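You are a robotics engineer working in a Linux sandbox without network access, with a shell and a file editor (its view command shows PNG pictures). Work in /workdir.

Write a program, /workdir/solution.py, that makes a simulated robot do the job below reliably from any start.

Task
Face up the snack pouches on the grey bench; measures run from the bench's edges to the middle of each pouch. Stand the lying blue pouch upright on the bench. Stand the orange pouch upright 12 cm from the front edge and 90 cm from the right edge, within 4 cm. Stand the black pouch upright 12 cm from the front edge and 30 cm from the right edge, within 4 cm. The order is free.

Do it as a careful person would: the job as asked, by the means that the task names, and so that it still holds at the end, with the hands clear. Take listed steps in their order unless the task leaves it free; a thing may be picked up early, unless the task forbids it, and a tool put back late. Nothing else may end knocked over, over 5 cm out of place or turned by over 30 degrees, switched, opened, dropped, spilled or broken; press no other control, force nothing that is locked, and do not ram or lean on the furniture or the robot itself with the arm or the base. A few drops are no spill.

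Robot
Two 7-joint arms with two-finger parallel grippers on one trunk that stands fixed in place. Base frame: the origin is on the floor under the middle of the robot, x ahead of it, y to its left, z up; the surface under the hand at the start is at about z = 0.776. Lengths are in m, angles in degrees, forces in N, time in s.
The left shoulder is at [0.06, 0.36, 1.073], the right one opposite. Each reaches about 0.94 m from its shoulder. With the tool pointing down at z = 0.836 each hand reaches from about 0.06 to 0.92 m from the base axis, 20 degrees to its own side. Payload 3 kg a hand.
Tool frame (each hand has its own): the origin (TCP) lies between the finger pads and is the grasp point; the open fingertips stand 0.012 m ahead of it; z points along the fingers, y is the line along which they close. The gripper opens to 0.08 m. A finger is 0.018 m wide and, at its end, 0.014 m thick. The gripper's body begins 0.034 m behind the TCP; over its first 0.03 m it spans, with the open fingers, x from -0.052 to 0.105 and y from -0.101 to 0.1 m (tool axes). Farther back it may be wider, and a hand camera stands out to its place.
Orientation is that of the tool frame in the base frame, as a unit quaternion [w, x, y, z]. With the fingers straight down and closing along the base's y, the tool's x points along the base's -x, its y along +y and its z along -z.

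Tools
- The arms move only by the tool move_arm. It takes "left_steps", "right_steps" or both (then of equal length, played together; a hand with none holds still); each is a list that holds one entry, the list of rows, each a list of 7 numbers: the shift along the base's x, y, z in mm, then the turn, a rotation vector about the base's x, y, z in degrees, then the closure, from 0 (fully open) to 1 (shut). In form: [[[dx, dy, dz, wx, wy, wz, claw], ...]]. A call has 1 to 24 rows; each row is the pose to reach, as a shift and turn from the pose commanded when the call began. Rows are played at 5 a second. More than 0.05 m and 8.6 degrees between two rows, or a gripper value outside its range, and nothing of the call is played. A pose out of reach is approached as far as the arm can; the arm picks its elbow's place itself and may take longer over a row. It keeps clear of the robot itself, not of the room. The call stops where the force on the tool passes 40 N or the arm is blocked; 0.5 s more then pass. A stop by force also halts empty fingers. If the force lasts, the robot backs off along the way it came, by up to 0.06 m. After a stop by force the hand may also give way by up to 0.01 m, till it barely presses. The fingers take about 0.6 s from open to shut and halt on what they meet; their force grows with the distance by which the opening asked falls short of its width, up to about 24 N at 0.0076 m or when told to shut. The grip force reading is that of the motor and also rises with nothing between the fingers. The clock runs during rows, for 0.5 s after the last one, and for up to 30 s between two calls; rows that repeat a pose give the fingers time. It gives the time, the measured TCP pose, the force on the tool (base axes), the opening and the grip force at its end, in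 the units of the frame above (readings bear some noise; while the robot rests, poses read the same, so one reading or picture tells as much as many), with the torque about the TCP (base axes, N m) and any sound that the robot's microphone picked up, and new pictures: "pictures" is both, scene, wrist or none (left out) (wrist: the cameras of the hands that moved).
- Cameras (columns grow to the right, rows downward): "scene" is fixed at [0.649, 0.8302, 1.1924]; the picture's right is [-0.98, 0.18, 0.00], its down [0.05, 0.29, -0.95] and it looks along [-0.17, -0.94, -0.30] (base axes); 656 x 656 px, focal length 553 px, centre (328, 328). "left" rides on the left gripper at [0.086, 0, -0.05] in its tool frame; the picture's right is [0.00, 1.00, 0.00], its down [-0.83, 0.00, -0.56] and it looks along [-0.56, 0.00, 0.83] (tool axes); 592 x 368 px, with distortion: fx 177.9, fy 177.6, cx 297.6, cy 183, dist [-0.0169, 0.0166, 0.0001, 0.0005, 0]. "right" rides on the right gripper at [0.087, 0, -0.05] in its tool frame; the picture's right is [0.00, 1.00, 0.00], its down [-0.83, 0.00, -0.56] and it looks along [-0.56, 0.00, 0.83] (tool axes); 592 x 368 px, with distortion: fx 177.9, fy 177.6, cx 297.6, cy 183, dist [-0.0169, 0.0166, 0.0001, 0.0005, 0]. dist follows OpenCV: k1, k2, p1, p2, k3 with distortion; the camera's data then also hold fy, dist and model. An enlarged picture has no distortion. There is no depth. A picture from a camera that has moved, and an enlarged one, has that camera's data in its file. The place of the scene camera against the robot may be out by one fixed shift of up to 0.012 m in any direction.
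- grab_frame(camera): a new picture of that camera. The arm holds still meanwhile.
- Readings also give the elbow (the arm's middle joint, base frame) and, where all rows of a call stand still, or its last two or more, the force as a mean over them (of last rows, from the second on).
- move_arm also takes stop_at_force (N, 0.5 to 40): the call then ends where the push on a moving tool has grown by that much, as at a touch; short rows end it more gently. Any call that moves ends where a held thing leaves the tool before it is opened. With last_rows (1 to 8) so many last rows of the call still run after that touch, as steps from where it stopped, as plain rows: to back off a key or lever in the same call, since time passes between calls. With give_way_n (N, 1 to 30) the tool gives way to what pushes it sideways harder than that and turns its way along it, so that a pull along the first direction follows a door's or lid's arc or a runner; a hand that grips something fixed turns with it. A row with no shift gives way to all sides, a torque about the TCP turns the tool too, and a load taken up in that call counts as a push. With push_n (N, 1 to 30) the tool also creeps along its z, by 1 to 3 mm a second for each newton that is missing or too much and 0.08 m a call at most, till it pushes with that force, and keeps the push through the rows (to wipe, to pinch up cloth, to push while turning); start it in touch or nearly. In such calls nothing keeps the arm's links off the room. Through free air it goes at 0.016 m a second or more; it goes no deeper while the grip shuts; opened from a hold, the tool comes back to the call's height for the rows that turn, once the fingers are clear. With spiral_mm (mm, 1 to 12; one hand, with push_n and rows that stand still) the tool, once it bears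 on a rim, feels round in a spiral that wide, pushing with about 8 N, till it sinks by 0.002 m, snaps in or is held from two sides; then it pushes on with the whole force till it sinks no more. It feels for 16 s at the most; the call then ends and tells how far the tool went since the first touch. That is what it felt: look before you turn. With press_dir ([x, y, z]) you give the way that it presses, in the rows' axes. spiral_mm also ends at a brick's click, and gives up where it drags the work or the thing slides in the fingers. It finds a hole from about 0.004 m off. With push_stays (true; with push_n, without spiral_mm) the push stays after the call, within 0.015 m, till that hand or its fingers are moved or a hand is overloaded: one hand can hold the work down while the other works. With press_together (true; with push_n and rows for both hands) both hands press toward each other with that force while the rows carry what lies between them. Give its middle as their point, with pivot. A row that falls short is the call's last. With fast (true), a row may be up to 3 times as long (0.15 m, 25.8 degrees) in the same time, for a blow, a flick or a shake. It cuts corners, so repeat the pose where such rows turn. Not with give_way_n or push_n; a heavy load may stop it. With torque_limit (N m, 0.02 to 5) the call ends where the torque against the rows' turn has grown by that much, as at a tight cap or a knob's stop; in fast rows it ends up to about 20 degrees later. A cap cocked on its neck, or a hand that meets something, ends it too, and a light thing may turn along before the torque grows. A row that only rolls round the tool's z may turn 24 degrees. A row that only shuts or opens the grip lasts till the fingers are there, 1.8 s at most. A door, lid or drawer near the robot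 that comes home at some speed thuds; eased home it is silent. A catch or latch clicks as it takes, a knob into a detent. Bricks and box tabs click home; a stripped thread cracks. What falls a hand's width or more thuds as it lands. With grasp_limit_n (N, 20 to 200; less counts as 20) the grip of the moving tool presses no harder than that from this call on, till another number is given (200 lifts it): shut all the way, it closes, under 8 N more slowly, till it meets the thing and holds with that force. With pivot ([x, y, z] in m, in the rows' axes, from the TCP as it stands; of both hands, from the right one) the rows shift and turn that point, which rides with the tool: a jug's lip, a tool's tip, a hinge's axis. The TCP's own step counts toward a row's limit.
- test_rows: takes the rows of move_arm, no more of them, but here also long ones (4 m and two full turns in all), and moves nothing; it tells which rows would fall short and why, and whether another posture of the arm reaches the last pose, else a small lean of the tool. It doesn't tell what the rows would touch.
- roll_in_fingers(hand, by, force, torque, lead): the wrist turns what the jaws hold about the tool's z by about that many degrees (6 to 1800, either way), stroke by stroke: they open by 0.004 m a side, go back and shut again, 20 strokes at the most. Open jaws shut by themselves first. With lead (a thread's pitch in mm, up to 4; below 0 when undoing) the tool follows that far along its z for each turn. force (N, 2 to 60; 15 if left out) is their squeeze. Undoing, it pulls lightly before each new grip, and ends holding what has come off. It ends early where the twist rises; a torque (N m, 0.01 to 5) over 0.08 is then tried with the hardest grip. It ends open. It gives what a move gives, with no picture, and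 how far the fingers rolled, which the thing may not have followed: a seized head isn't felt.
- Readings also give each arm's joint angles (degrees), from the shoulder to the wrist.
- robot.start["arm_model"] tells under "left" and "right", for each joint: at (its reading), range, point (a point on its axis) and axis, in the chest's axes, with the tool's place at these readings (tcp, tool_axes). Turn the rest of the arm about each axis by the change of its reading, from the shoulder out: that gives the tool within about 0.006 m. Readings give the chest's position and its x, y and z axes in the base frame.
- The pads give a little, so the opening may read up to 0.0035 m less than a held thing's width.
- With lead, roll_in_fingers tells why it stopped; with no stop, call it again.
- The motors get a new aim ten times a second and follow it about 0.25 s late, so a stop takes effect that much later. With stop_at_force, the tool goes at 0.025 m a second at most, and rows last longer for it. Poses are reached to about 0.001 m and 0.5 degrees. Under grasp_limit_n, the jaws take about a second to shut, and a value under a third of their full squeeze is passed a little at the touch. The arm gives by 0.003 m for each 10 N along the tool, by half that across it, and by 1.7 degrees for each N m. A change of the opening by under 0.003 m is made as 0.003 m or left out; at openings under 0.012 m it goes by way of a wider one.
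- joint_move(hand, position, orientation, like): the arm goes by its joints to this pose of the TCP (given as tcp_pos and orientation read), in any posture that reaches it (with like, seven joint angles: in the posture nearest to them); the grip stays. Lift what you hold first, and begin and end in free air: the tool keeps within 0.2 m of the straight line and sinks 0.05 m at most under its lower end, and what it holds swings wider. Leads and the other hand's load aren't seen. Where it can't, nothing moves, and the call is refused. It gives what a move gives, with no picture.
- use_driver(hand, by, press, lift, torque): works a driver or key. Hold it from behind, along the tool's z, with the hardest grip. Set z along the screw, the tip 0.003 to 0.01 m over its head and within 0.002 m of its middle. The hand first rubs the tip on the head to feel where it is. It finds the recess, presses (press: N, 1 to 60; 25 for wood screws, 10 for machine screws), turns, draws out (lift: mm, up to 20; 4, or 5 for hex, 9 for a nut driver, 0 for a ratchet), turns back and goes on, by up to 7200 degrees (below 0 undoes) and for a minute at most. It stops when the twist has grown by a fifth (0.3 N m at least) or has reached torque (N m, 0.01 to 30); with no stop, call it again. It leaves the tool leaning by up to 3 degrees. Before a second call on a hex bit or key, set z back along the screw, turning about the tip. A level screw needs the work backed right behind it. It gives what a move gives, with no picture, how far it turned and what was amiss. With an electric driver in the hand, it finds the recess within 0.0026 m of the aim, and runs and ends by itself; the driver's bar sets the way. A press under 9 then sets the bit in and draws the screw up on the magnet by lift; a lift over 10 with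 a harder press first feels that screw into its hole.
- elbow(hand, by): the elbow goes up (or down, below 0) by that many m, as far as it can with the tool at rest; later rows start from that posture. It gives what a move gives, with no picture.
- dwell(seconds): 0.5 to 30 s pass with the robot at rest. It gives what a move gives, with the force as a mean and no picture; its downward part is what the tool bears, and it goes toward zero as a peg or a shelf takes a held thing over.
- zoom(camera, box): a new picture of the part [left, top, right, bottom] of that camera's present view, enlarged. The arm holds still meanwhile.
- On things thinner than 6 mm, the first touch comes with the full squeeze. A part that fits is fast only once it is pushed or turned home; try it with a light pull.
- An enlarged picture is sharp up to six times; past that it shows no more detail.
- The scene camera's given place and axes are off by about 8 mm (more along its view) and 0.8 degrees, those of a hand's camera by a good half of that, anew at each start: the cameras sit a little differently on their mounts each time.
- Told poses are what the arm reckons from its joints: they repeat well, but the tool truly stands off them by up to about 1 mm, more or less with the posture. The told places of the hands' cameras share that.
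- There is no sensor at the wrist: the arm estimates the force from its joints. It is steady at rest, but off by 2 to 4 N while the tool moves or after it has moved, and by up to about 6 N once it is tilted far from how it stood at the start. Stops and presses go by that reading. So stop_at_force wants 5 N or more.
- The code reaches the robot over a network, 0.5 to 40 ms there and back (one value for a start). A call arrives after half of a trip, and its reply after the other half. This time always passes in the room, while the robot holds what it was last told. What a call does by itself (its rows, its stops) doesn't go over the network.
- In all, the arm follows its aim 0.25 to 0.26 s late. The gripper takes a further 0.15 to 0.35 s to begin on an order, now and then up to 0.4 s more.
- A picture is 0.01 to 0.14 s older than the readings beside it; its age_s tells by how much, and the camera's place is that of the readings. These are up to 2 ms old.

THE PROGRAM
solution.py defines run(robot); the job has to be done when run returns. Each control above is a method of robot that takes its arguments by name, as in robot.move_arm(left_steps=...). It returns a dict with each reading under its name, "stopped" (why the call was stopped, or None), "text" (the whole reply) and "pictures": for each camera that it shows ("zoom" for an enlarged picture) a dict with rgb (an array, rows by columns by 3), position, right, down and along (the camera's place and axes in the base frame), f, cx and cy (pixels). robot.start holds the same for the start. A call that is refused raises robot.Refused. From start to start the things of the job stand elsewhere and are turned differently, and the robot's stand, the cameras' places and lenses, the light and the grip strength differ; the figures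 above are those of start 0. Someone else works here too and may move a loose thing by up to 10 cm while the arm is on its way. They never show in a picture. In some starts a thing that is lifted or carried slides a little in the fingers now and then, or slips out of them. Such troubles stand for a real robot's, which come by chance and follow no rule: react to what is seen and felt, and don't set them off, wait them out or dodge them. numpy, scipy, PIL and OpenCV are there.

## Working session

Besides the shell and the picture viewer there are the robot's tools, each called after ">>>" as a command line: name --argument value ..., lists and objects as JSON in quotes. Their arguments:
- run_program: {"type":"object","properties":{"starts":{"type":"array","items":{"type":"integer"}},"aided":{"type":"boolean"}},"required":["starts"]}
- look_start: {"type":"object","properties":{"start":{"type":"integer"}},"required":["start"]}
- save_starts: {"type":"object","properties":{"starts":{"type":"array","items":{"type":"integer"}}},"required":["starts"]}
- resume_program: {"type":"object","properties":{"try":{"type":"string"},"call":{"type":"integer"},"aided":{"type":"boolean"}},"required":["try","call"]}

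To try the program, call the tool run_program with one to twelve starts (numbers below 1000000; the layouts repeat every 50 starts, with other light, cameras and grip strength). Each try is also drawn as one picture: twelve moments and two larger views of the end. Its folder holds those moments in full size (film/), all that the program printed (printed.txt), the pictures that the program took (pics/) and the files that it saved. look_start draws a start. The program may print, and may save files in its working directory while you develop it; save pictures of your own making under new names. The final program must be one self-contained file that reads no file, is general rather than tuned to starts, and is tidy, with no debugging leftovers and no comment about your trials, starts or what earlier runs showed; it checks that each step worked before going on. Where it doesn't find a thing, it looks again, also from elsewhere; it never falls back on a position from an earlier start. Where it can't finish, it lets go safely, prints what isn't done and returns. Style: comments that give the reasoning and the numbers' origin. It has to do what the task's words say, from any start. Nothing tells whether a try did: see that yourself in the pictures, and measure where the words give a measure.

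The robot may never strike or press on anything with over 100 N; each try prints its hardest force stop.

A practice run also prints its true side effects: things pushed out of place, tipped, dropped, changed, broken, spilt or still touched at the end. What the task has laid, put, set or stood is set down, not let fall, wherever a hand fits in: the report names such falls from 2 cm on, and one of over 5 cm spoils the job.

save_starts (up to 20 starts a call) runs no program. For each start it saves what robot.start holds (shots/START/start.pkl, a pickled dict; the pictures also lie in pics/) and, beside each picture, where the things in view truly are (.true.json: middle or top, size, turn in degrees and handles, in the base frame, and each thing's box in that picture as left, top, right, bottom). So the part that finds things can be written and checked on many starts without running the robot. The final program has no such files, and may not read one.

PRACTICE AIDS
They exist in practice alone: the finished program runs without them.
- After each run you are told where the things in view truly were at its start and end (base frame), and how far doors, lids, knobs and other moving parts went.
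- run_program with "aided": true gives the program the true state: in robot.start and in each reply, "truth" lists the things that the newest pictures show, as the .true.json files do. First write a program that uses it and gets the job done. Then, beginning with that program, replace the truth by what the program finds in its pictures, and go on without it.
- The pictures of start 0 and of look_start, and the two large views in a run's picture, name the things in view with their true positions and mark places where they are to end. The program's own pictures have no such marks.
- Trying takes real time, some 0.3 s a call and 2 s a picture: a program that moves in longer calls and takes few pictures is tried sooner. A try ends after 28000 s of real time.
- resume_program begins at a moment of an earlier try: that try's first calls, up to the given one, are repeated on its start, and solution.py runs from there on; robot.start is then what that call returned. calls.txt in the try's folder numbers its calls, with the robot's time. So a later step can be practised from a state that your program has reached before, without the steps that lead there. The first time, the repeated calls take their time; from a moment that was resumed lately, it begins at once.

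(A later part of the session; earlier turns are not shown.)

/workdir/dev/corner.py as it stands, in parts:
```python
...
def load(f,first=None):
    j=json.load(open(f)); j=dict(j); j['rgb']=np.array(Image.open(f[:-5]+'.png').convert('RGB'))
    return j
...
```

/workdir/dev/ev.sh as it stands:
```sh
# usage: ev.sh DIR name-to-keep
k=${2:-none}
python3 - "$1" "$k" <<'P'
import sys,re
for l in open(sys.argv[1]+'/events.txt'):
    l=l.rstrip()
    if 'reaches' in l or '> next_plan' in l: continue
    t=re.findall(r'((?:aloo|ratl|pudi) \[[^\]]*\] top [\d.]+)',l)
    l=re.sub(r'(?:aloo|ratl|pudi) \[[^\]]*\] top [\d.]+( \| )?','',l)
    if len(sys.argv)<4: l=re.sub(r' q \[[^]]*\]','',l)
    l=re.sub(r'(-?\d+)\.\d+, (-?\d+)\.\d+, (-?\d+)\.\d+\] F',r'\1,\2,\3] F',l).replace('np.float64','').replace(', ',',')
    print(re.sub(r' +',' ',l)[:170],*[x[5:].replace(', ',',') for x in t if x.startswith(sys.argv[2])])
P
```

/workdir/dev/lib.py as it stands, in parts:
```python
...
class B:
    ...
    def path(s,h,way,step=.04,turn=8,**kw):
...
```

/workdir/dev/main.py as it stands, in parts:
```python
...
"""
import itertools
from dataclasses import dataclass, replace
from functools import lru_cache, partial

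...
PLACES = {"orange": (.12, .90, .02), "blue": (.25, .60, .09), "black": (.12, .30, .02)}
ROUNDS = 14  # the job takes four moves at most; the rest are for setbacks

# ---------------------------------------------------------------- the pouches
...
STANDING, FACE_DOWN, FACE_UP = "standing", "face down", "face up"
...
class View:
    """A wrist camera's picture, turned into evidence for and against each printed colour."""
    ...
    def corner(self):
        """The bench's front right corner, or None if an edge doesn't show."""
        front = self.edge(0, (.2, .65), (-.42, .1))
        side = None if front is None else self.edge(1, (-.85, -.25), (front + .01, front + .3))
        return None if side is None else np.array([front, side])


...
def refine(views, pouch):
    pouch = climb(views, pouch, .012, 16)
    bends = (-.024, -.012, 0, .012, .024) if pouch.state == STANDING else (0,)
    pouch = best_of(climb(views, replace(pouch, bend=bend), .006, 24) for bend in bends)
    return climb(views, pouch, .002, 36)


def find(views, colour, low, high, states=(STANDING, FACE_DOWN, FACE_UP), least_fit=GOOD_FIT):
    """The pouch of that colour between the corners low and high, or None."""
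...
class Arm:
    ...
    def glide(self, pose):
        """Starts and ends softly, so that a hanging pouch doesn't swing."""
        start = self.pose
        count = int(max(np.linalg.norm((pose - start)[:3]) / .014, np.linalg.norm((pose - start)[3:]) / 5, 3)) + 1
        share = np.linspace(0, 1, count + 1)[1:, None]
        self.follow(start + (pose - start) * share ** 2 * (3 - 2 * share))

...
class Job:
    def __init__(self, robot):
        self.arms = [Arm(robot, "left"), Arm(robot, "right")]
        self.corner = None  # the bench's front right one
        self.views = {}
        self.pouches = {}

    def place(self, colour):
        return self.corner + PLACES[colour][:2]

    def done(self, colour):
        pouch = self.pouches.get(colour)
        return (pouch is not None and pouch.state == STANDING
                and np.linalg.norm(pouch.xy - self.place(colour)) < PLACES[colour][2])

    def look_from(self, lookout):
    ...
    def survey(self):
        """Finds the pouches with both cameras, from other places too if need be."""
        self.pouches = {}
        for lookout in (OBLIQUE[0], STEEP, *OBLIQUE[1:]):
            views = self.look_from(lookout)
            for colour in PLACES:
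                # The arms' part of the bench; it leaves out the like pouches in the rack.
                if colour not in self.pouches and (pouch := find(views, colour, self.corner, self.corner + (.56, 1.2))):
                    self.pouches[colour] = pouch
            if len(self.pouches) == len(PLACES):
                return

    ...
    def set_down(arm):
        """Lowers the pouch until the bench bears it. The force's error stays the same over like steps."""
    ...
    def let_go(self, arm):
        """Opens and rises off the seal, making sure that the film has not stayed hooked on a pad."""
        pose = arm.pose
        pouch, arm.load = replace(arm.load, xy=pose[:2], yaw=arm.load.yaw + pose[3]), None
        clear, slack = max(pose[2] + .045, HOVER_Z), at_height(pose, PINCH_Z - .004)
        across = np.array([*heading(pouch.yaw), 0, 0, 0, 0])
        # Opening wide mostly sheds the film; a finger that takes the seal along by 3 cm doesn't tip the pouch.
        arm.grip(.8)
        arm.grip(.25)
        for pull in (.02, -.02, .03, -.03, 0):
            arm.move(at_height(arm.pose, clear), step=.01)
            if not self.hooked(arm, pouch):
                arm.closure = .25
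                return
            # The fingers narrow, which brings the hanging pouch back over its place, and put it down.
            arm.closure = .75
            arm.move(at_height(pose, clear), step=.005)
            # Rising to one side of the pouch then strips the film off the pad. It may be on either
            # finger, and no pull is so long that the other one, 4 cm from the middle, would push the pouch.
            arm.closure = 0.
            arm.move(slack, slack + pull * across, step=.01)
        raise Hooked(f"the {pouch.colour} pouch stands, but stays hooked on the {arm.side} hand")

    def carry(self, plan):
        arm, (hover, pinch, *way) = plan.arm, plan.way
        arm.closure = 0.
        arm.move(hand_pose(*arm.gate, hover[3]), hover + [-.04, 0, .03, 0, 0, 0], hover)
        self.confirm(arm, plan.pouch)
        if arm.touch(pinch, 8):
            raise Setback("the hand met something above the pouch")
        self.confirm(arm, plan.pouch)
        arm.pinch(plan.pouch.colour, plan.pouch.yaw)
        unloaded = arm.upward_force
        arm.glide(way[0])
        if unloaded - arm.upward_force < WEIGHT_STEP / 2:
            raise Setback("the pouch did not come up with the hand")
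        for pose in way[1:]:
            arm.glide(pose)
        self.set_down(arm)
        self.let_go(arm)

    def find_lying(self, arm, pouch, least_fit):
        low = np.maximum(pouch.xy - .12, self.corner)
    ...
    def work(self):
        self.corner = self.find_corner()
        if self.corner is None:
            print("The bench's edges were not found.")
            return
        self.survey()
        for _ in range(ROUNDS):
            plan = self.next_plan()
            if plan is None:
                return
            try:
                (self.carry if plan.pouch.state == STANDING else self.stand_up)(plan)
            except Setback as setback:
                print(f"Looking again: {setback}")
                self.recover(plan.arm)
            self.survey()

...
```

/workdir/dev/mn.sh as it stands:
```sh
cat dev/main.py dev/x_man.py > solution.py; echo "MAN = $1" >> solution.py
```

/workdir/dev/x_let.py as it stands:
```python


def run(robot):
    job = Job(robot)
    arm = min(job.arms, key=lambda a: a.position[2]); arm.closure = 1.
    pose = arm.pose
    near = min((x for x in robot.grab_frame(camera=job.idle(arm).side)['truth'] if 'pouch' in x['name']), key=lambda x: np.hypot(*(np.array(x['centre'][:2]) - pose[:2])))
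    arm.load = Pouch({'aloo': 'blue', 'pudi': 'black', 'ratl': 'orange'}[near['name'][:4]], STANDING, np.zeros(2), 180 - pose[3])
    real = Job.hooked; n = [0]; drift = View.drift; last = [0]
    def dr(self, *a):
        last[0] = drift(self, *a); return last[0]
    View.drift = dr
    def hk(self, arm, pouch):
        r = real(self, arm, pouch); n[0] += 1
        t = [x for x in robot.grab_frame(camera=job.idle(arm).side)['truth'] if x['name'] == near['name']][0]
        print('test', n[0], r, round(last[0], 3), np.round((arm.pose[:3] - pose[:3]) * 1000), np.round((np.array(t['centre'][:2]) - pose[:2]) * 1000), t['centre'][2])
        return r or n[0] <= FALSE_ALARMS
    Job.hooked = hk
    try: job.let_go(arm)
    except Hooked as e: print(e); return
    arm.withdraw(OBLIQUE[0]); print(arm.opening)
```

View /workdir/runs/052_start30/film.png

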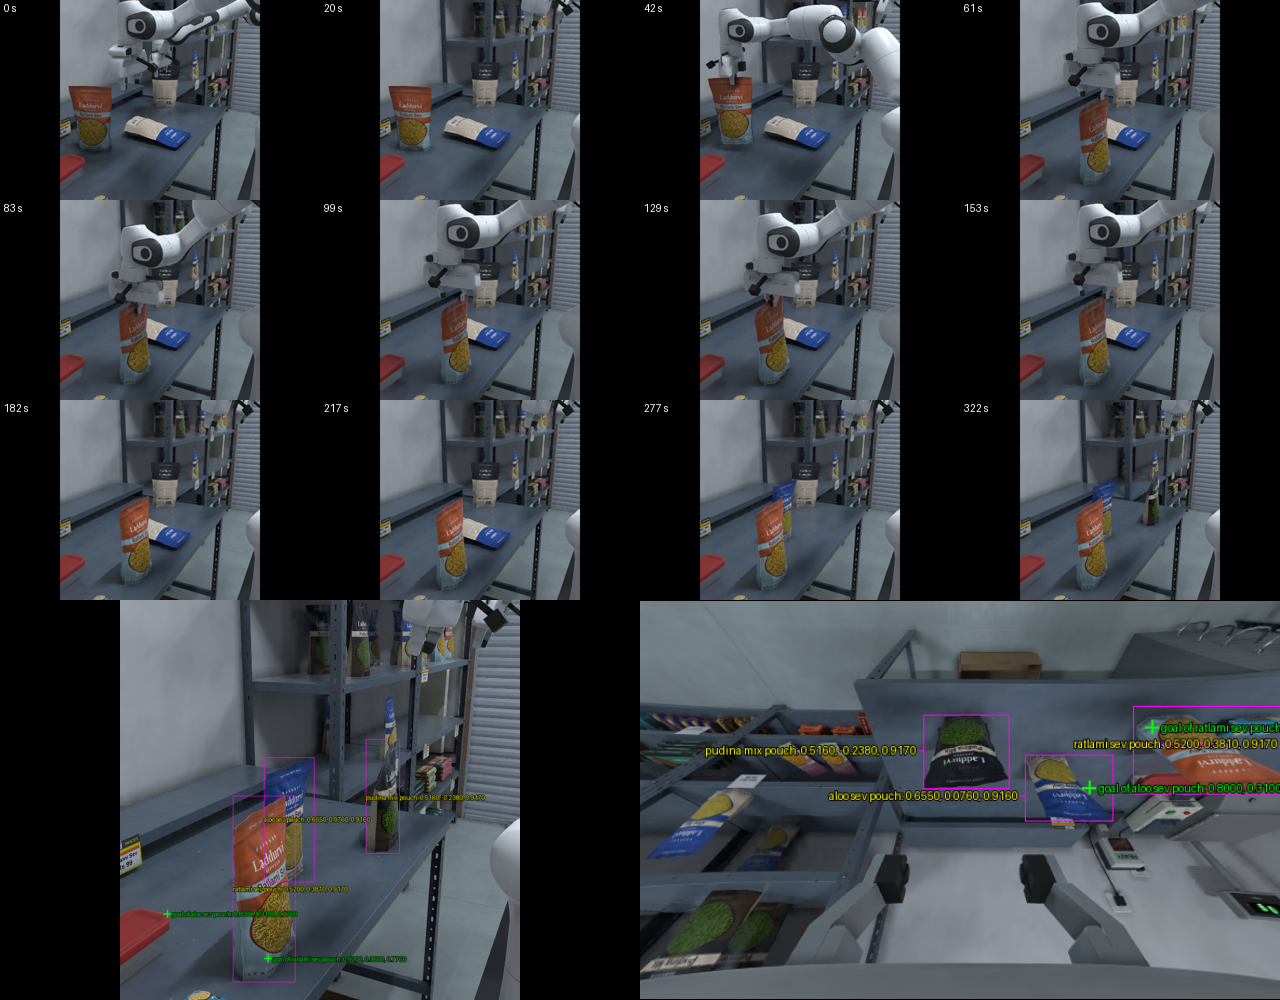

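View /workdir/runs/052_start32/film.png

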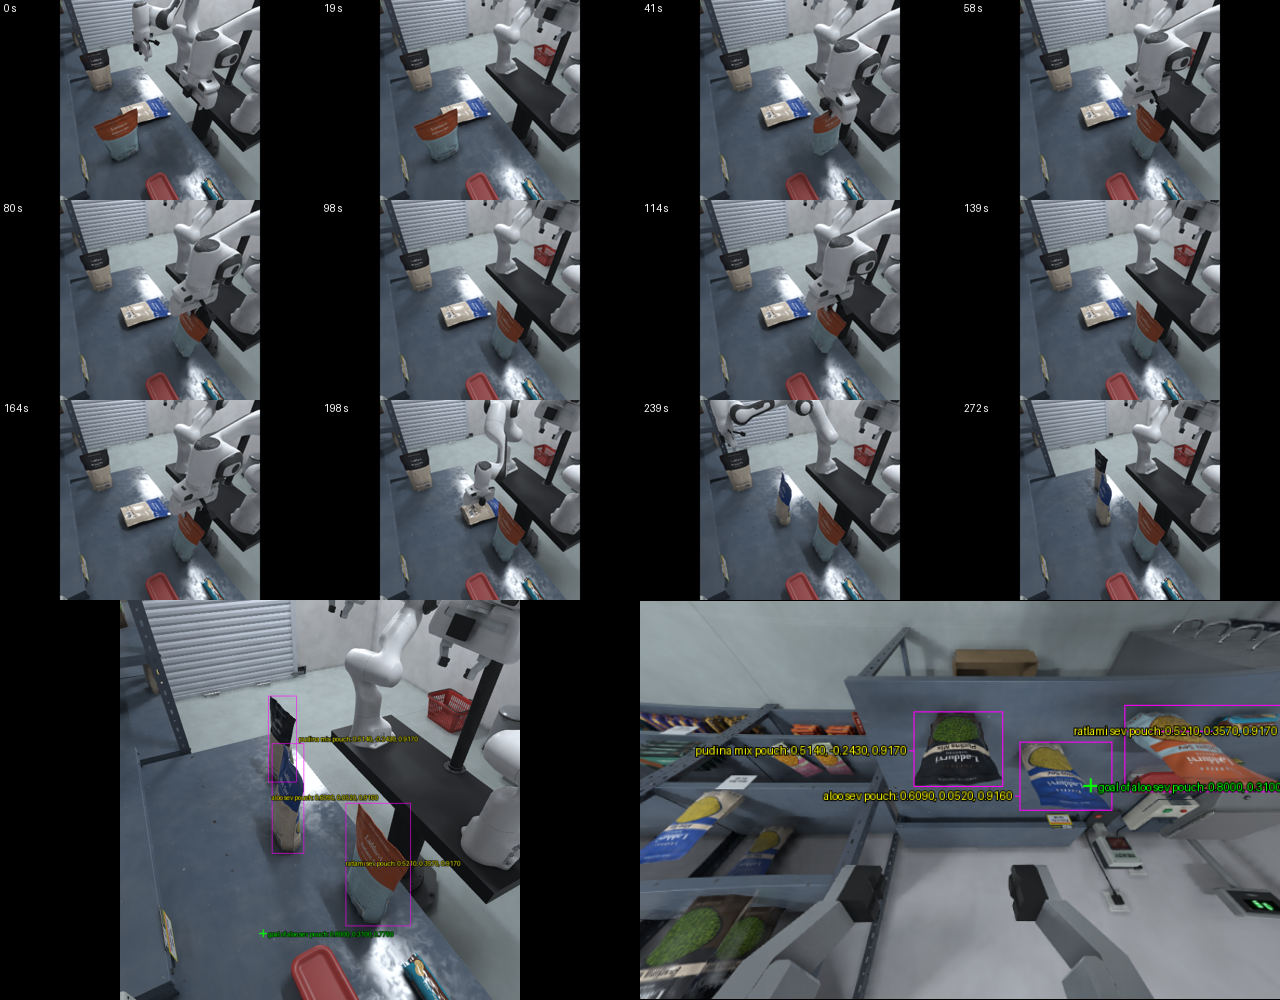

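```bash
cd /workdir; cat dev/split.py | head -40; cat runs/052_start30/pics/004_left.json; ls runs/052_start30/pics | grep png | tr '\n' ' '
```

```text
import glob,re,sys,numpy as np
rows=[]
for d in sorted(glob.glob(sys.argv[1])):
    t=open(d+'/events.txt').read()
    c=np.array(re.search(r'< find_corner \[(.*?)\]',t).group(1).split(),float)
    tr=np.array([min((.35,.4,.45),key=lambda x:abs(x-c[0])),min((-.59,-.54,-.49),key=lambda x:abs(x-c[1]))])
    for col,k,g in (('orange','ratl',(.12,.9)),('black','pudi',(.12,.3))):
        true=np.array(eval(re.findall(k+r' (\[.*?\])',t)[-1]))[:2]
        fit=np.array(eval(re.findall('find '+col+r' standing (\[.*?\])',t)[-1]))
        rows.append((col,*(c-tr),*(true-c-g),*(fit-true),*(true-tr-g),np.hypot(*(true-tr-g)),np.hypot(*(fit-c-g)),np.hypot(*(fit-c-true+tr))))
        if rows[-1][-3]>.016: print(d,col,np.round(np.array(rows[-1][1:])*100,1))
for col in ('orange','black'):
    a=np.array([r[1:] for r in rows if r[0]==col])*100
    print(col,'   corner | placed-aim | fit-true | total | err meas measerr'); 
    for n,f in (('mean',np.mean),('sd',np.std),('max',lambda a,axis:abs(a).max(axis))): print(n,np.round(f(a,axis=0),2))
{"position": [0.307, 0.2403, 1.3678], "right": [-0.0017, 1.0, -0.0012], "down": [0.7427, 0.0021, 0.6696], "along": [0.6696, 0.0003, -0.7427], "f": 177.9, "cx": 297.6, "cy": 183.0, "fy": 177.6, "dist": [-0.0169, 0.0166, 0.0001, 0.0005, 0], "model": "radial", "age_s": 0.038}000_left.png 000_right.png 000_scene.png 004_left.png 005_right.png 009_right.png 014_left.png 015_right.png 021_right.png 024_right.png 043_right.png 045_right.png 048_left.png 049_right.png 053_right.png 055_right.png 077_right.png 079_right.png 082_left.png 083_right.png 087_right.png 089_right.png 109_right.png 111_right.png 114_left.png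 115_right.png 119_right.png 121_right.png 141_right.png 143_right.png 146_left.png 147_right.png 150_right.png 153_right.png 170_right.png 172_right.png 175_left.png 176_right.png 181_right.png 185_right.png 187_right.png 191_right.png 196_right.png 214_left.png 216_left.png 219_left.png 220_right.png 223_left.png 225_left.png 243_left.png 245_left.png 247_left.png 248_right.png 
```

```bash
cd /workdir; python3 dev/split.py 'runs/05[13]_*' 2>&1 | tail -40
```

```text
runs/051_start101 black [ 0.1  1.  -0.3  0.8  1.1 -0.1 -0.2  1.8  1.8  1.1  1.5]
runs/051_start112 black [-0.4 -0.2 -0.9 -1.3  0.2 -0.5 -1.3 -1.5  2.   2.   0.7]
orange    corner | placed-aim | fit-true | total | err meas measerr
mean [-0.11  0.39  0.03 -0.16  0.09 -0.37 -0.09  0.23  0.58  0.86  1.03]
sd [0.18 0.28 0.17 0.45 0.45 0.46 0.28 0.56 0.34 0.5  0.36]
max [0.51 1.   0.38 1.01 0.9  1.5  0.5  1.4  1.4  1.89 1.96]
black    corner | placed-aim | fit-true | total | err meas measerr
mean [-0.11  0.39 -0.51 -0.11  0.51 -0.31 -0.63  0.28  1.    0.75  1.01]
sd [0.18 0.28 0.2  0.57 0.36 0.37 0.29 0.78 0.41 0.51 0.35]
max [0.51 1.   0.92 1.32 1.1  1.4  1.3  1.8  1.98 1.96 1.51]
```

```bash
cd /workdir; cat > dev/offline.py <<'EOF'
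import sys,json,glob,numpy as np
sys.path.insert(0,'dev'); import main as m
from PIL import Image
from scipy.spatial.transform import Rotation as R
class A: pass
def pic(f):
    p=json.load(open(f[:-3]+'json')); p['rgb']=np.array(Image.open(f).convert('RGB')); return p
def view(f,arm):
    p=pic(f); ax=np.array([p['right'],p['down'],p['along']]); T=np.array([[0,1,0],[-.83,0,-.56],[-.56,0,.83]])
    arm.turn=R.from_matrix(ax.T@T); arm.position=np.array(p['position'])-arm.turn.apply([.086,0,-.05]); arm.opening=.08 if arm.n<3 else .06; arm.n+=1
    v=m.View(p,arm); arm.first_view=arm.first_view or v; return v
d=sys.argv[1]; fs=sorted(glob.glob(d+'/pics/*.png'))[3:]
arms={}
for s in('left','right'): a=A(); a.first_view=None; a.n=0; arms[s]=a
side=lambda f:'left' if 'left' in f else 'right'
V=[view(f,arms[side(f)]) for f in fs[:3]]
c=(V[1].corner()+V[2].corner())/2; print('corner',c)
for f,g in zip(fs[3:],fs[4:]):
    if side(f)=='left' and side(g)=='right' and int(g[-13:-10])==int(f[-12:-9])+1:
        vs=[view(f,arms['left']),view(g,arms['right'])]
        out=[f[-12:-9]]
        for col in ('orange','black'):
            p=m.find(vs,col,c,c+(.56,1.2))
            if p is not None and np.linalg.norm(p.xy-c-m.PLACES[col][:2])<.06:
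                out+=[col,np.round((p.xy-c-m.PLACES[col][:2])*100,1).tolist(),round(p.yaw),p.bend,'L/R',*[np.round((m.refine([v],p).xy-c-m.PLACES[col][:2])*100,1).tolist() for v in vs]]
        print(*out)
EOF
for s in 30 32 31 34 37 39; do (python3 dev/offline.py runs/052_start$s > /tmp/o$s.txt 2>&1 &) ; done; sleep 100; tail -n 12 /tmp/o3?.txt
```

```text
==> /tmp/o30.txt <==
corner [ 0.40224113 -0.53275244]
014
048 orange [0.1, -2.7] -180 0 L/R [0.1, -2.7] [-0.1, -1.3]
082 orange [-0.2, -2.9] -177 0 L/R [0.0, -3.1] [-0.4, -1.7]
114 orange [-0.2, -2.2] -176 -0.012 L/R [0.0, -2.2] [-0.2, -0.8]
146 orange [-0.3, -2.9] -180 0 L/R [-0.1, -2.9] [-0.5, -1.7]
175 orange [-0.3, 0.2] -174 0 L/R [-0.3, 0.2] [-0.5, 1.4]
219 orange [-0.3, 0.2] -174 0 L/R [-0.3, 0.2] [-0.5, 1.4]
247 orange [-0.3, 0.2] -174 0 L/R [-0.3, 0.2] [-0.5, 1.4] black [-0.1, -0.9] -171 0.024 L/R [-0.1, -2.7] [-0.3, -0.3]

==> /tmp/o31.txt <==
corner [ 0.3991167  -0.53665504]
014
045 orange [-0.7, -2.5] -180 0 L/R [-0.7, -2.3] [-0.3, -1.5]
080 orange [-0.2, -0.5] -177 0 L/R [-0.2, -0.5] [0.2, 0.3]
126 orange [-0.2, -0.6] -177 0 L/R [-0.2, -0.6] [0.2, 0.0]
154 orange [-0.1, -0.5] -177 0 L/R [-0.3, -0.5] [0.3, 0.3] black [-0.7, -1.0] -179 0.012 L/R [-0.9, -0.8] [-0.3, -1.0]

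==> /tmp/o32.txt <==
corner [ 0.39991509 -0.53966792]
014
047 orange [-0.3, -2.5] -177 0 L/R [-0.3, -2.5] [-0.3, -1.9]
080 orange [-0.3, -2.7] -180 0 L/R [-0.3, -2.7] [-0.3, -2.3]
110 orange [-0.3, -2.9] -179 0 L/R [-0.3, -2.7] [-0.3, -2.5]
141 orange [-0.1, -1.5] 177 0 L/R [-0.1, -1.5] [-0.1, -1.1]
186 orange [-0.1, -1.7] 177 0 L/R [-0.1, -1.7] [-0.1, -1.3]
216 orange [-0.1, -1.7] 177 0 L/R [-0.1, -1.7] [-0.1, -1.1] black [-0.5, -1.8] -179 0.012 L/R [-0.5, -2.0] [-0.5, -1.4]

==> /tmp/o34.txt <==
corner [ 0.39991417 -0.58693023]
014
050 orange [-0.1, 1.4] -174 0 L/R [-0.3, 1.4] [0.7, 2.6]
067 orange [0.0, 1.6] -174 -0.012 L/R [-0.6, 1.4] [0.6, 2.8]
114 orange [0.0, 1.6] -176 -0.012 L/R [0.0, 1.4] [0.6, 3.0]
146 orange [0.0, 1.6] -176 -0.012 L/R [-0.2, 1.4] [0.6, 3.0] black [0.4, 2.5] 177 0.012 L/R [0.0, 2.5] [0.8, 2.7]
179 orange [0.0, 1.4] -176 -0.012 L/R [0.0, 1.4] [0.8, 3.0] black [0.1, -0.4] -173 0.012 L/R [-0.7, -0.6] [0.3, -0.4]

==> /tmp/o37.txt <==
corner [ 0.3487297 -0.5865097]
014
048 orange [0.4, 0.0] 179 0 L/R [0.4, -0.2] [0.2, 0.2]
090 orange [0.4, 0.0] 179 0 L/R [0.4, -0.6] [0.2, 0.2]
121 orange [0.4, 0.0] 179 0 L/R [0.4, -0.6] [0.2, 0.2] black [0.2, -3.2] 180 0.024 L/R [-0.0, -3.2] [0.4, -3.0]
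150 orange [0.4, 0.0] 179 0 L/R [0.4, -0.6] [0.2, 0.2] black [0.4, -0.2] -180 0.012 L/R [0.4, -0.2] [0.4, -0.4]

==> /tmp/o39.txt <==
corner [ 0.45140974 -0.4826329 ]
014
048 orange [-0.1, -0.7] -179 0 L/R [-0.1, -0.7] [0.5, -0.7]
090 orange [-0.1, -0.7] -179 0 L/R [-0.3, -0.7] [0.5, -0.7]
126 orange [-0.2, -0.7] -178 0 L/R [-0.2, -0.7] [0.4, -0.7] black [-0.9, 4.8] -169 0.024 L/R [-1.3, 4.6] [-0.7, 5.2]
156 orange [-0.2, -0.7] -180 0 L/R [-0.2, -0.7] [0.4, -0.5] black [-0.1, -1.2] -180 0.024 L/R [-0.5, -1.6] [-0.1, -0.8]
```

```bash
cd /workdir; python3 - <<'EOF'
s=open('dev/main.py').read()
def rep(old,new):
    global s
    assert s.count(old)==1,old; s=s.replace(old,new)
rep("import itertools\n","import itertools\nfrom collections import Counter\n")
rep("ROUNDS = 14  # the job takes four moves at most; the rest are for setbacks\n",
    "ROUNDS = 14  # the job takes three or four moves; the rest are for corrections and setbacks\n")
rep("""        self.pouches = {}

    def place(""","""        self.pouches = {}
        self.attempts, self.carries = Counter(), Counter()  # by colour

    def place(""")
rep("""        pouch = self.pouches.get(colour)
        return (pouch is not None and pouch.state == STANDING
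                and np.linalg.norm(pouch.xy - self.place(colour)) < PLACES[colour][2])
""","""        # After a correction the cameras' error counts twice: in the look itself, and because the pouch
        # swings askew from a pinch beside its middle. So of what outlasts corrections, half isn't there.
        accepted = PLACES[colour][2] + .0075 * np.clip(self.carries[colour] - 1, 0, 2)
        pouch = self.pouches.get(colour)
        return bool(pouch) and pouch.state == STANDING and np.linalg.norm(pouch.xy - self.place(colour)) < accepted
""")
rep("""        for colour in PLACES:
            if colour in self.pouches and not self.done""","""        for colour in sorted(PLACES, key=lambda colour: self.attempts[colour] // 3):  # none holds up the rest for long
            if colour in self.pouches and not self.done""")
rep("""            arm.glide(pose)
        self.set_down(arm)
        self.let_go(arm)
""","""            arm.glide(pose)
        self.set_down(arm)
        self.let_go(arm)
        self.carries[plan.pouch.colour] += 1
""")
rep("""                return
            try:
                (self.carry""","""                return
            self.attempts[plan.pouch.colour] += 1
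            try:
                (self.carry""")
open('dev/main.py','w').write(s)
EOF
awk 'length>120' dev/main.py; cp dev/main.py dev/main_v7.py; cat dev/main.py dev/debug.py > solution.py
```

```text
(no output)
```

>>> run_program --starts '[30,32,39,80,81,82,83,84,85,86,87,88]' --aided true

```text
start 30: the program ran to its end; ended at 212 s after 129 calls; force stops 0; side effects: none; picture: runs/062_start30/film.png
truly, at the start (base frame, m): aloo sev pouch middle [0.599, 0.03, 0.814], turned -90.0 degrees; filling bench top [0.8, 0.31, 0.776], turned -90.0 degrees; ratlami sev pouch middle [0.799, 0.252, 0.917], turned -162.0 degrees; pudina mix pouch middle [0.775, -0.435, 0.917], turned 24.0 degrees; lid middle [0.725, 0.515, 0.835], turned -88.0 degrees; food box middle [0.725, 0.515, 0.806], turned -88.0 degrees; vanilla round pack middle [0.52, 0.6, 0.798], turned -90.0 degrees
truly, at the end (base frame, m): aloo sev pouch middle [0.659, 0.067, 0.916]; filling bench top [0.8, 0.31, 0.776], turned -90.0 degrees; ratlami sev pouch middle [0.522, 0.362, 0.917]; pudina mix pouch middle [0.516, -0.229, 0.917]
truly, parts that move: print key slides from 0 (shut) to 3 (open) mm: -0 at the start, -0 to -0 on the way, -0 at the end
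Done: the orange pouch is standing, 11.9 cm from the front edge and 88.3 cm from the right edge.
Done: the blue pouch is standing, 26.1 cm from the front edge and 59.1 cm from the right edge.
Done: the black pouch is standing, 11.9 cm from the front edge and 30.1 cm from the right edge.

start 32: the program ran to its end; ended at 162 s after 102 calls; force stops 0; side effects: none; picture: runs/062_start32/film.png
truly, at the start (base frame, m): aloo sev pouch middle [0.599, 0.03, 0.814], turned -90.0 degrees; filling bench top [0.8, 0.31, 0.776], turned -90.0 degrees; ratlami sev pouch middle [0.796, 0.232, 0.917], turned 3.0 degrees; pudina mix pouch middle [0.777, -0.373, 0.917], turned 4.0 degrees; lid middle [0.725, 0.515, 0.835], turned -88.0 degrees; vanilla round pack middle [0.52, 0.6, 0.798], turned -90.0 degrees; food box middle [0.725, 0.515, 0.806], turned -88.0 degrees
truly, at the end (base frame, m): aloo sev pouch middle [0.65, 0.04, 0.916]; filling bench top [0.8, 0.31, 0.776], turned -90.0 degrees; ratlami sev pouch middle [0.52, 0.361, 0.917]; pudina mix pouch middle [0.511, -0.236, 0.917]
truly, parts that move: print key slides from 0 (shut) to 3 (open) mm: -0 at the start, -0 to -0 on the way, -0 at the end
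Done: the orange pouch is standing, 11.9 cm from the front edge and 88.7 cm from the right edge.
Done: the blue pouch is standing, 25.1 cm from the front edge and 56.6 cm from the right edge.
Done: the black pouch is standing, 11.3 cm from the front edge and 29.0 cm from the right edge.

start 39: the program ran to its end; ended at 170 s after 107 calls; force stops 0; side effects: none; picture: runs/062_start39/film.png
truly, at the start (base frame, m): aloo sev pouch middle [0.649, 0.08, 0.814], turned -90.0 degrees; filling bench top [0.85, 0.36, 0.776], turned -90.0 degrees; ratlami sev pouch middle [0.769, 0.279, 0.917], turned -22.0 degrees; pudina mix pouch middle [0.823, -0.148, 0.917], turned 97.0 degrees; lid middle [0.775, 0.565, 0.835], turned -88.0 degrees; vanilla round pack middle [0.57, 0.65, 0.798], turned -90.0 degrees; food box middle [0.775, 0.565, 0.806], turned -88.0 degrees
truly, at the end (base frame, m): aloo sev pouch middle [0.692, 0.075, 0.916]; filling bench top [0.85, 0.36, 0.776], turned -90.0 degrees; ratlami sev pouch middle [0.57, 0.414, 0.917]; pudina mix pouch middle [0.567, -0.178, 0.917]
Done: the orange pouch is standing, 11.9 cm from the front edge and 89.5 cm from the right edge.
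Done: the blue pouch is standing, 24.5 cm from the front edge and 55.6 cm from the right edge.
Done: the black pouch is standing, 12.1 cm from the front edge and 30.3 cm from the right edge.

start 80: the program ran to its end; ended at 183 s after 109 calls; force stops 0; side effects: none; picture: runs/062_start80/film.png
truly, at the start (base frame, m): aloo sev pouch middle [0.599, 0.03, 0.814], turned -90.0 degrees; filling bench top [0.8, 0.31, 0.776], turned -90.0 degrees; ratlami sev pouch middle [0.799, 0.252, 0.917], turned -162.0 degrees; pudina mix pouch middle [0.775, -0.435, 0.917], turned 24.0 degrees; lid middle [0.725, 0.515, 0.835], turned -88.0 degrees; food box middle [0.725, 0.515, 0.806], turned -88.0 degrees; vanilla round pack middle [0.52, 0.6, 0.798], turned -90.0 degrees
truly, at the end (base frame, m): aloo sev pouch middle [0.642, 0.048, 0.916]; filling bench top [0.8, 0.31, 0.776], turned -90.0 degrees; ratlami sev pouch middle [0.514, 0.358, 0.917]; pudina mix pouch middle [0.514, -0.236, 0.917]
truly, parts that move: print key slides from 0 (shut) to 3 (open) mm: -0 at the start, -0 to -0 on the way, -0 at the end
Done: the orange pouch is standing, 11.9 cm from the front edge and 89.5 cm from the right edge.
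Done: the blue pouch is standing, 24.6 cm from the front edge and 58.4 cm from the right edge.
Done: the black pouch is standing, 11.9 cm from the front edge and 29.6 cm from the right edge.

start 81: the program ran to its end; ended at 168 s after 100 calls; force stops 0; side effects: none; picture: runs/062_start81/film.png
truly, at the start (base frame, m): aloo sev pouch middle [0.599, 0.03, 0.814], turned -90.0 degrees; filling bench top [0.8, 0.31, 0.776], turned -90.0 degrees; ratlami sev pouch middle [0.7, 0.283, 0.917], turned -101.0 degrees; pudina mix pouch middle [0.763, -0.236, 0.917], turned 81.0 degrees; lid middle [0.725, 0.515, 0.835], turned -88.0 degrees; vanilla round pack middle [0.52, 0.6, 0.798], turned -90.0 degrees; food box middle [0.725, 0.515, 0.806], turned -88.0 degrees
truly, at the end (base frame, m): aloo sev pouch middle [0.662, 0.053, 0.916]; filling bench top [0.8, 0.31, 0.776], turned -90.0 degrees; ratlami sev pouch middle [0.522, 0.356, 0.917]; pudina mix pouch middle [0.516, -0.232, 0.917]
truly, parts that move: print key slides from 0 (shut) to 3 (open) mm: -0 at the start, -0 to -0 on the way, -0 at the end
Done: the orange pouch is standing, 12.0 cm from the front edge and 88.5 cm from the right edge.
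Done: the blue pouch is standing, 26.1 cm from the front edge and 58.0 cm from the right edge.
Done: the black pouch is standing, 11.9 cm from the front edge and 29.7 cm from the right edge.

start 82: the program ran to its end; ended at 165 s after 101 calls; force stops 0; side effects: none; picture: runs/062_start82/film.png
truly, at the start (base frame, m): aloo sev pouch middle [0.599, 0.03, 0.814], turned -90.0 degrees; filling bench top [0.8, 0.31, 0.776], turned -90.0 degrees; ratlami sev pouch middle [0.796, 0.232, 0.917], turned 3.0 degrees; pudina mix pouch middle [0.777, -0.373, 0.917], turned 4.0 degrees; lid middle [0.725, 0.515, 0.835], turned -88.0 degrees; food box middle [0.725, 0.515, 0.806], turned -88.0 degrees
truly, at the end (base frame, m): aloo sev pouch middle [0.595, 0.062, 0.916]; filling bench top [0.8, 0.31, 0.776], turned -90.0 degrees; ratlami sev pouch middle [0.515, 0.363, 0.917]; pudina mix pouch middle [0.509, -0.253, 0.917]
truly, parts that move: print key slides from 0 (shut) to 3 (open) mm: -0 at the start, -0 to -0 on the way, -0 at the end
Done: the orange pouch is standing, 12.4 cm from the front edge and 90.0 cm from the right edge.
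Done: the blue pouch is standing, 19.9 cm from the front edge and 59.9 cm from the right edge.
Done: the black pouch is standing, 11.6 cm from the front edge and 28.4 cm from the right edge.

start 83: the program ran to its end; ended at 164 s after 98 calls; force stops 0; side effects: none; picture: runs/062_start83/film.png
truly, at the start (base frame, m): aloo sev pouch middle [0.599, 0.03, 0.814], turned -90.0 degrees; filling bench top [0.8, 0.31, 0.776], turned -90.0 degrees; ratlami sev pouch middle [0.788, 0.331, 0.917], turned 1.0 degrees; pudina mix pouch middle [0.77, -0.361, 0.917], turned -154.0 degrees
truly, at the end (base frame, m): aloo sev pouch middle [0.647, 0.062, 0.916]; filling bench top [0.8, 0.31, 0.776], turned -90.0 degrees; ratlami sev pouch middle [0.518, 0.356, 0.917]; pudina mix pouch middle [0.51, -0.238, 0.917]
truly, parts that move: print key slides from 0 (shut) to 3 (open) mm: -0 at the start, -0 to -0 on the way, -0 at the end; label printer switch slides from 0 (shut) to 12 (open) mm: 12 at the start, 12 to 12 on the way, 12 at the end; label printer lid turns from 0 (shut) to 105 (open) degrees: -0 at the start, -0 to -0 on the way, -0 at the end
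Done: the orange pouch is standing, 11.4 cm from the front edge and 89.1 cm from the right edge.
Done: the blue pouch is standing, 25.1 cm from the front edge and 60.1 cm from the right edge.
Done: the black pouch is standing, 12.1 cm from the front edge and 29.7 cm from the right edge.

start 84: the program ran to its end; ended at 200 s after 125 calls; force stops 0; side effects: none; picture: runs/062_start84/film.png
truly, at the start (base frame, m): aloo sev pouch middle [0.599, -0.02, 0.814], turned -90.0 degrees; filling bench top [0.8, 0.26, 0.776], turned -90.0 degrees; ratlami sev pouch middle [0.669, 0.211, 0.917], turned -178.0 degrees; pudina mix pouch middle [0.782, -0.283, 0.917], turned -125.0 degrees; lid middle [0.725, 0.465, 0.835], turned -88.0 degrees; food box middle [0.725, 0.465, 0.806], turned -88.0 degrees; vanilla round pack middle [0.52, 0.55, 0.798], turned -90.0 degrees; print key middle [0.86, 0.585, 0.866], slid to -0.0 (shut 0.0, open 0.003)
truly, at the end (base frame, m): aloo sev pouch middle [0.654, 0.015, 0.916]; filling bench top [0.8, 0.26, 0.776], turned -90.0 degrees; ratlami sev pouch middle [0.518, 0.312, 0.917]; pudina mix pouch middle [0.516, -0.295, 0.917]
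truly, parts that move: print key slides from 0 (shut) to 3 (open) mm: -0 at the start, -0 to -0 on the way, -0 at the end
Done: the orange pouch is standing, 12.9 cm from the front edge and 89.4 cm from the right edge.
Done: the blue pouch is standing, 26.4 cm from the front edge and 59.6 cm from the right edge.
Done: the black pouch is standing, 12.5 cm from the front edge and 28.6 cm from the right edge.

start 85: the program ran to its end; ended at 157 s after 94 calls; force stops 0; side effects: none; picture: runs/062_start85/film.png
truly, at the start (base frame, m): aloo sev pouch middle [0.649, 0.03, 0.814], turned -90.0 degrees; filling bench top [0.85, 0.31, 0.776], turned -90.0 degrees; ratlami sev pouch middle [0.739, 0.312, 0.917], turned 156.0 degrees; pudina mix pouch middle [0.834, -0.294, 0.917], turned -160.0 degrees; lid middle [0.775, 0.515, 0.835], turned -88.0 degrees; vanilla round pack middle [0.57, 0.6, 0.798], turned -90.0 degrees; food box middle [0.775, 0.515, 0.806], turned -88.0 degrees
truly, at the end (base frame, m): aloo sev pouch middle [0.708, 0.052, 0.916]; filling bench top [0.85, 0.31, 0.776], turned -90.0 degrees; ratlami sev pouch middle [0.57, 0.363, 0.917]; pudina mix pouch middle [0.568, -0.236, 0.917]
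truly, parts that move: print key slides from 0 (shut) to 3 (open) mm: -0 at the start, -0 to -0 on the way, -0 at the end; scanner clear key slides from 0 (shut) to 3 (open) mm: -0 at the start, -0 to -0 on the way, -0 at the end
Done: the orange pouch is standing, 11.7 cm from the front edge and 89.6 cm from the right edge.
Done: the blue pouch is standing, 25.3 cm from the front edge and 58.9 cm from the right edge.
Done: the black pouch is standing, 11.7 cm from the front edge and 30.3 cm from the right edge.

start 86: the program ran to its end; ended at 164 s after 97 calls; force stops 0; side effects: none; picture: runs/062_start86/film.png
truly, at the start (base frame, m): aloo sev pouch middle [0.649, 0.03, 0.814], turned -90.0 degrees; filling bench top [0.85, 0.31, 0.776], turned -90.0 degrees; ratlami sev pouch middle [0.717, 0.269, 0.917]; pudina mix pouch middle [0.812, -0.431, 0.917], turned -127.0 degrees; lid middle [0.775, 0.515, 0.835], turned -88.0 degrees; food box middle [0.775, 0.515, 0.806], turned -88.0 degrees; vanilla round pack middle [0.57, 0.6, 0.798], turned -90.0 degrees
truly, at the end (base frame, m): aloo sev pouch middle [0.717, 0.065, 0.916]; filling bench top [0.85, 0.31, 0.776], turned -90.0 degrees; ratlami sev pouch middle [0.568, 0.358, 0.917]; pudina mix pouch middle [0.561, -0.237, 0.917]
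truly, parts that move: print key slides from 0 (shut) to 3 (open) mm: -0 at the start, -0 to -0 on the way, -0 at the end
Looking again: stopped in row 4 (right hand): the held thing left the tool; the commanded pose is now the measured one
Done: the orange pouch is standing, 12.6 cm from the front edge and 89.4 cm from the right edge.
Done: the blue pouch is standing, 27.6 cm from the front edge and 60.3 cm from the right edge.
Done: the black pouch is standing, 12.3 cm from the front edge and 30.1 cm from the right edge.

start 87: the program ran to its end; ended at 169 s after 99 calls; force stops 0; side effects: none; picture: runs/062_start87/film.png
truly, at the start (base frame, m): aloo sev pouch middle [0.549, -0.02, 0.814], turned -90.0 degrees; filling bench top [0.75, 0.26, 0.776], turned -90.0 degrees; ratlami sev pouch middle [0.739, 0.247, 0.917], turned 24.0 degrees; pudina mix pouch middle [0.726, -0.285, 0.917]; vanilla round pack middle [0.47, 0.55, 0.798], turned -90.0 degrees
truly, at the end (base frame, m): aloo sev pouch middle [0.606, -0.002, 0.916]; filling bench top [0.75, 0.26, 0.776], turned -90.0 degrees; ratlami sev pouch middle [0.463, 0.311, 0.917]; pudina mix pouch middle [0.461, -0.284, 0.917]
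truly, parts that move: print key slides from 0 (shut) to 3 (open) mm: -0 at the start, -0 to -0 on the way, -0 at the end; label printer lid turns from 0 (shut) to 105 (open) degrees: -0 at the start, -0 to -0 on the way, -0 at the end
Done: the orange pouch is standing, 11.9 cm from the front edge and 90.0 cm from the right edge.
Done: the blue pouch is standing, 26.1 cm from the front edge and 58.5 cm from the right edge.
Done: the black pouch is standing, 11.1 cm from the front edge and 30.5 cm from the right edge.

start 88: the program ran to its end; ended at 169 s after 96 calls; force stops 0; side effects: none; picture: runs/062_start88/film.png
truly, at the start (base frame, m): aloo sev pouch middle [0.549, -0.02, 0.814], turned -90.0 degrees; filling bench top [0.75, 0.26, 0.776], turned -90.0 degrees; ratlami sev pouch middle [0.615, 0.18, 0.917], turned -173.0 degrees; pudina mix pouch middle [0.736, -0.405, 0.917], turned 125.0 degrees; lid middle [0.675, 0.465, 0.835], turned -88.0 degrees; food box middle [0.675, 0.465, 0.806], turned -88.0 degrees; vanilla round pack middle [0.47, 0.55, 0.798], turned -90.0 degrees
truly, at the end (base frame, m): aloo sev pouch middle [0.599, 0.014, 0.916]; filling bench top [0.75, 0.26, 0.776], turned -90.0 degrees; ratlami sev pouch middle [0.465, 0.313, 0.917]; pudina mix pouch middle [0.463, -0.287, 0.917]
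Done: the orange pouch is standing, 12.3 cm from the front edge and 89.3 cm from the right edge.
Done: the blue pouch is standing, 25.4 cm from the front edge and 59.5 cm from the right edge.
Done: the black pouch is standing, 11.1 cm from the front edge and 29.7 cm from the right edge.
```

```bash
cd /workdir; bash dev/ev.sh runs/062_start86 | grep -n "SETBACK" | head -3;  bash dev/ev.sh runs/062_start86 aloo | grep -B14 -A22 -m1 SETBACK | cut -c1-200; echo ======; bash dev/ev.sh runs/062_start82 aloo | awk '/> stand_up/{f=1} f&&/> set_down/{g=1} g{print; n++} n>24{exit}' | cut -c1-200
```

```text
88: 106.2 SETBACK stand_up stopped in row 4 (right hand): the held thing left the tool; the commanded pose is now the measured one
 84.6 look 12 right  [0.647,0.03,0.8] top 0.848
 84.6 find blue face down [0.647,0.029] -177 b 0 fit 0.43 sc 0.493
 85.8 r [0.686,0.027,0.85,88,-8,0] F [-1.0,0.1,7.7] w 0.056 0.0  [0.647,0.03,0.8] top 0.847
 89.0 r [0.571,0.063,0.848,90,-8,-0] F [3.4,-0.9,10.7] w 0.0563 1.1  [0.539,0.062,0.799] top 0.853
 90.5 r [0.47,0.064,0.916,90,-7,0] F [0.1,2.0,-0.7] w 0.056 0.1  [0.538,0.062,0.799] top 0.848
 90.5 look 13 right  [0.538,0.062,0.799] top 0.848
 90.5 find blue face down [0.531,0.058] -180 b 0 fit 0.81 sc 0.723
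 93.8 r [0.376,0.058,0.787,90,-54,0] F [-0.1,-0.4,1.1] w 0.056 0.0  [0.538,0.062,0.799] top 0.848
 96.1 r [0.421,0.057,0.789,89,-54,-0] F [0.2,-0.3,1.9] w 0.056 0.0  [0.538,0.062,0.799] top 0.848
 97.7 r [0.432,0.058,0.826,90,-54,0] F [-1.2,-0.2,-0.6] w 0.0563 0.9  [0.54,0.062,0.803] top 0.848
 97.7 > pinch
 101.0 r [0.433,0.057,0.825,90,-54,0] F [0.1,0.9,0.0] w 0.0019 18.5  [0.556,0.063,0.807] top 0.848
 105.1 r [0.708,0.058,1.034,89,-10,-0] F [-0.2,0.8,1.2] w 0.0 23.4  [0.714,0.062,0.913] top 1.038
 106.2 r [0.709,0.058,1.076,89,-9,0] F [0.3,-0.1,-1.7] w 0.0 23.3 stopped in row 4 (right hand): the held thing left the tool; the commanded pose is now the  [0.716,0.065,0.916] top 1.052
 106.2 SETBACK stand_up stopped in row 4 (right hand): the held thing left the tool; the commanded pose is now the measured one
 106.2 > recover
 106.2 > let_go
 107.3 r [0.709,0.058,1.076,89,-9,0] F [0.4,-0.1,-1.4] w 0.016 0.0  [0.717,0.065,0.916] top 1.054
 108.6 r [0.709,0.058,1.076,89,-9,0] F [0.4,0.0,-1.4] w 0.0602 0.0  [0.717,0.065,0.916] top 1.054
 110.2 r [0.709,0.058,1.121,89,-9,0] F [0.1,0.1,-1.1] w 0.0602 0.0  [0.717,0.065,0.916] top 1.054
 110.2 look 14 left  [0.717,0.065,0.916] top 1.054
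 112.0 r [0.709,0.008,1.122,90,-9,0] F [0.3,2.5,-1.2] w 0.0602 0.1  [0.717,0.065,0.916] top 1.054
 112.0 look 15 left  [0.717,0.065,0.916] top 1.054
 112.0 > drift
 112.0 < drift 0.0
 113.1 r [0.709,0.008,1.121,89,-9,0] F [0.4,2.5,-1.0] w 0.0602 0.0  [0.717,0.065,0.916] top 1.054
 113.1 > survey
 118.5 r [0.3,-0.241,1.319,-0,0,-16] F [-0.3,1.8,-0.4] w 0.0602 0.2  [0.717,0.065,0.916] top 1.054
 118.5 look 16 left  [0.717,0.065,0.916] top 1.054
 118.5 look 17 right  [0.717,0.065,0.916] top 1.054
 118.5 find orange standing [0.574,0.357] -177 b 0 fit 0.61 sc 0.080
 118.5 find blue standing [0.724,0.066] -179 b 0.012 fit 0.56 sc 0.075
 118.5 find black standing [0.822,-0.44] 147 b 0 fit 0.67 sc 0.067
 118.5 < next_plan ('right','black',(inf),(2.19),[0.822,-0.44,1.028,57.215,-0.0,-0.0],[0.568,-0.237,1.082,90.0,0.0,-0.0])
 118.5 > carry
 128.4 r [0.822,-0.44,1.09,57,-0,-0] F [1.5,1.9,-1.0] w 0.08 0.2  [0.717,0.065,0.916] top 1.054
 128.4 > confirm
======
 100.9 > set_down
 101.7 r [0.663,0.06,1.075,89,-10,0] F [-0.8,-0.3,-4.9] w 0.0 19.1  [0.663,0.061,0.927] top 1.081
 102.4 r [0.663,0.06,1.071,89,-9,0] F [-2.1,-0.6,-3.2] w 0.0 25.1  [0.665,0.064,0.923] top 1.077
 103.1 r [0.663,0.06,1.066,89,-9,0] F [-1.2,-1.8,-2.9] w 0.0 19.4  [0.664,0.064,0.92] top 1.073
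 103.8 r [0.662,0.06,1.061,89,-9,0] F [-0.2,-4.8,-1.7] w 0.0 19.8  [0.663,0.064,0.919] top 1.068
 104.6 r [0.662,0.06,1.056,89,-10,0] F [-0.6,-2.0,-0.5] w 0.0 20.4  [0.662,0.064,0.917] top 1.065
 104.6 > let_go
 105.7 r [0.662,0.06,1.054,89,-10,0] F [0.4,0.0,-0.3] w 0.0158 0.2  [0.648,0.059,0.916] top 1.059
 107.0 r [0.663,0.061,1.055,89,-9,0] F [-2.7,-0.9,-0.2] w 0.0597 0.0  [0.643,0.059,0.915] top 1.054
 108.5 r [0.663,0.061,1.1,89,-9,0] F [0.2,-0.6,-1.5] w 0.0597 0.0  [0.574,0.067,0.915] top 1.051
 108.5 look 14 left  [0.575,0.066,0.915] top 1.051
 110.3 r [0.663,0.01,1.1,89,-9,0] F [0.0,-0.7,-1.4] w 0.0597 0.0  [0.592,0.063,0.916] top 1.056
 110.3 look 15 left  [0.591,0.063,0.916] top 1.056
 110.3 > drift
 110.3 < drift 0.028
 113.5 r [0.662,0.061,1.1,89,-9,0] F [-0.2,-2.4,-0.9] w 0.0198 0.1  [0.594,0.062,0.916] top 1.057
 116.0 r [0.642,0.06,1.024,89,-10,0] F [-1.2,0.2,-1.9] w 0.0799 0.1  [0.588,0.063,0.915] top 1.05
 118.1 r [0.642,0.06,1.101,89,-10,0] F [-0.2,-0.8,0.2] w 0.0799 0.0  [0.595,0.062,0.916] top 1.056
 118.1 look 16 left  [0.595,0.062,0.916] top 1.056
 119.9 r [0.641,0.01,1.101,89,-10,0] F [0.0,-0.9,-1.6] w 0.0799 0.1  [0.595,0.062,0.916] top 1.056
 119.9 look 17 left  [0.595,0.062,0.916] top 1.056
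 119.9 > drift
 119.9 < drift 0.0
 119.9 > survey
 125.6 r [0.3,-0.241,1.32,-0,-0,-16] F [-2.0,0.2,-0.1] w 0.0601 0.0  [0.595,0.062,0.916] top 1.056
```

```bash
cd /workdir; grep -n "104\.\|105\.\|103\." runs/062_start82/calls.txt; sed 's/            arm.move(at_height(arm.pose, clear), step=.01)/            arm.move(at_height(arm.pose, clear), step=RISE)/' dev/main.py > /tmp/m.py; cat /tmp/m.py dev/x_let.py > solution.py; echo "FALSE_ALARMS = 0; RISE = .002" >> solution.py; grep -c RISE solution.py
```

```text
61:61 103.1 s move_arm
62:62 103.8 s move_arm
63:63 104.6 s move_arm
64:64 105.7 s move_arm
2
```

>>> resume_program --try "028_start108" --call 118 --aided true

```text
start 108: the program ran to its end; ended at 211 s after 9 calls; force stops 0; side effects: none; picture: runs/063_start108/film.png
truly, at the start (base frame, m): aloo sev pouch middle [0.549, 0.03, 0.814], turned -90.0 degrees; filling bench top [0.75, 0.31, 0.776], turned -90.0 degrees; ratlami sev pouch middle [0.725, 0.265, 0.917], turned 172.0 degrees; pudina mix pouch middle [0.708, -0.386, 0.917], turned 161.0 degrees; lid middle [0.675, 0.515, 0.835], turned -88.0 degrees; food box middle [0.675, 0.515, 0.806], turned -88.0 degrees; vanilla round pack middle [0.47, 0.6, 0.798], turned -90.0 degrees
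truly, at the end (base frame, m): aloo sev pouch middle [0.597, 0.056, 0.916]; filling bench top [0.75, 0.31, 0.776], turned -90.0 degrees; ratlami sev pouch middle [0.469, 0.372, 0.917]; pudina mix pouch middle [0.445, -0.232, 0.917]
truly, parts that move: scanner clear key slides from 0 (shut) to 3 (open) mm: -0 at the start, -0 to -0 on the way, -0 at the end; print key slides from 0 (shut) to 3 (open) mm: -0 at the start, -0 to -0 on the way, -0 at the end
test 1 False 0.0 [  1. -50.  45.] [-22.   4.] 0.917
0.0603
```

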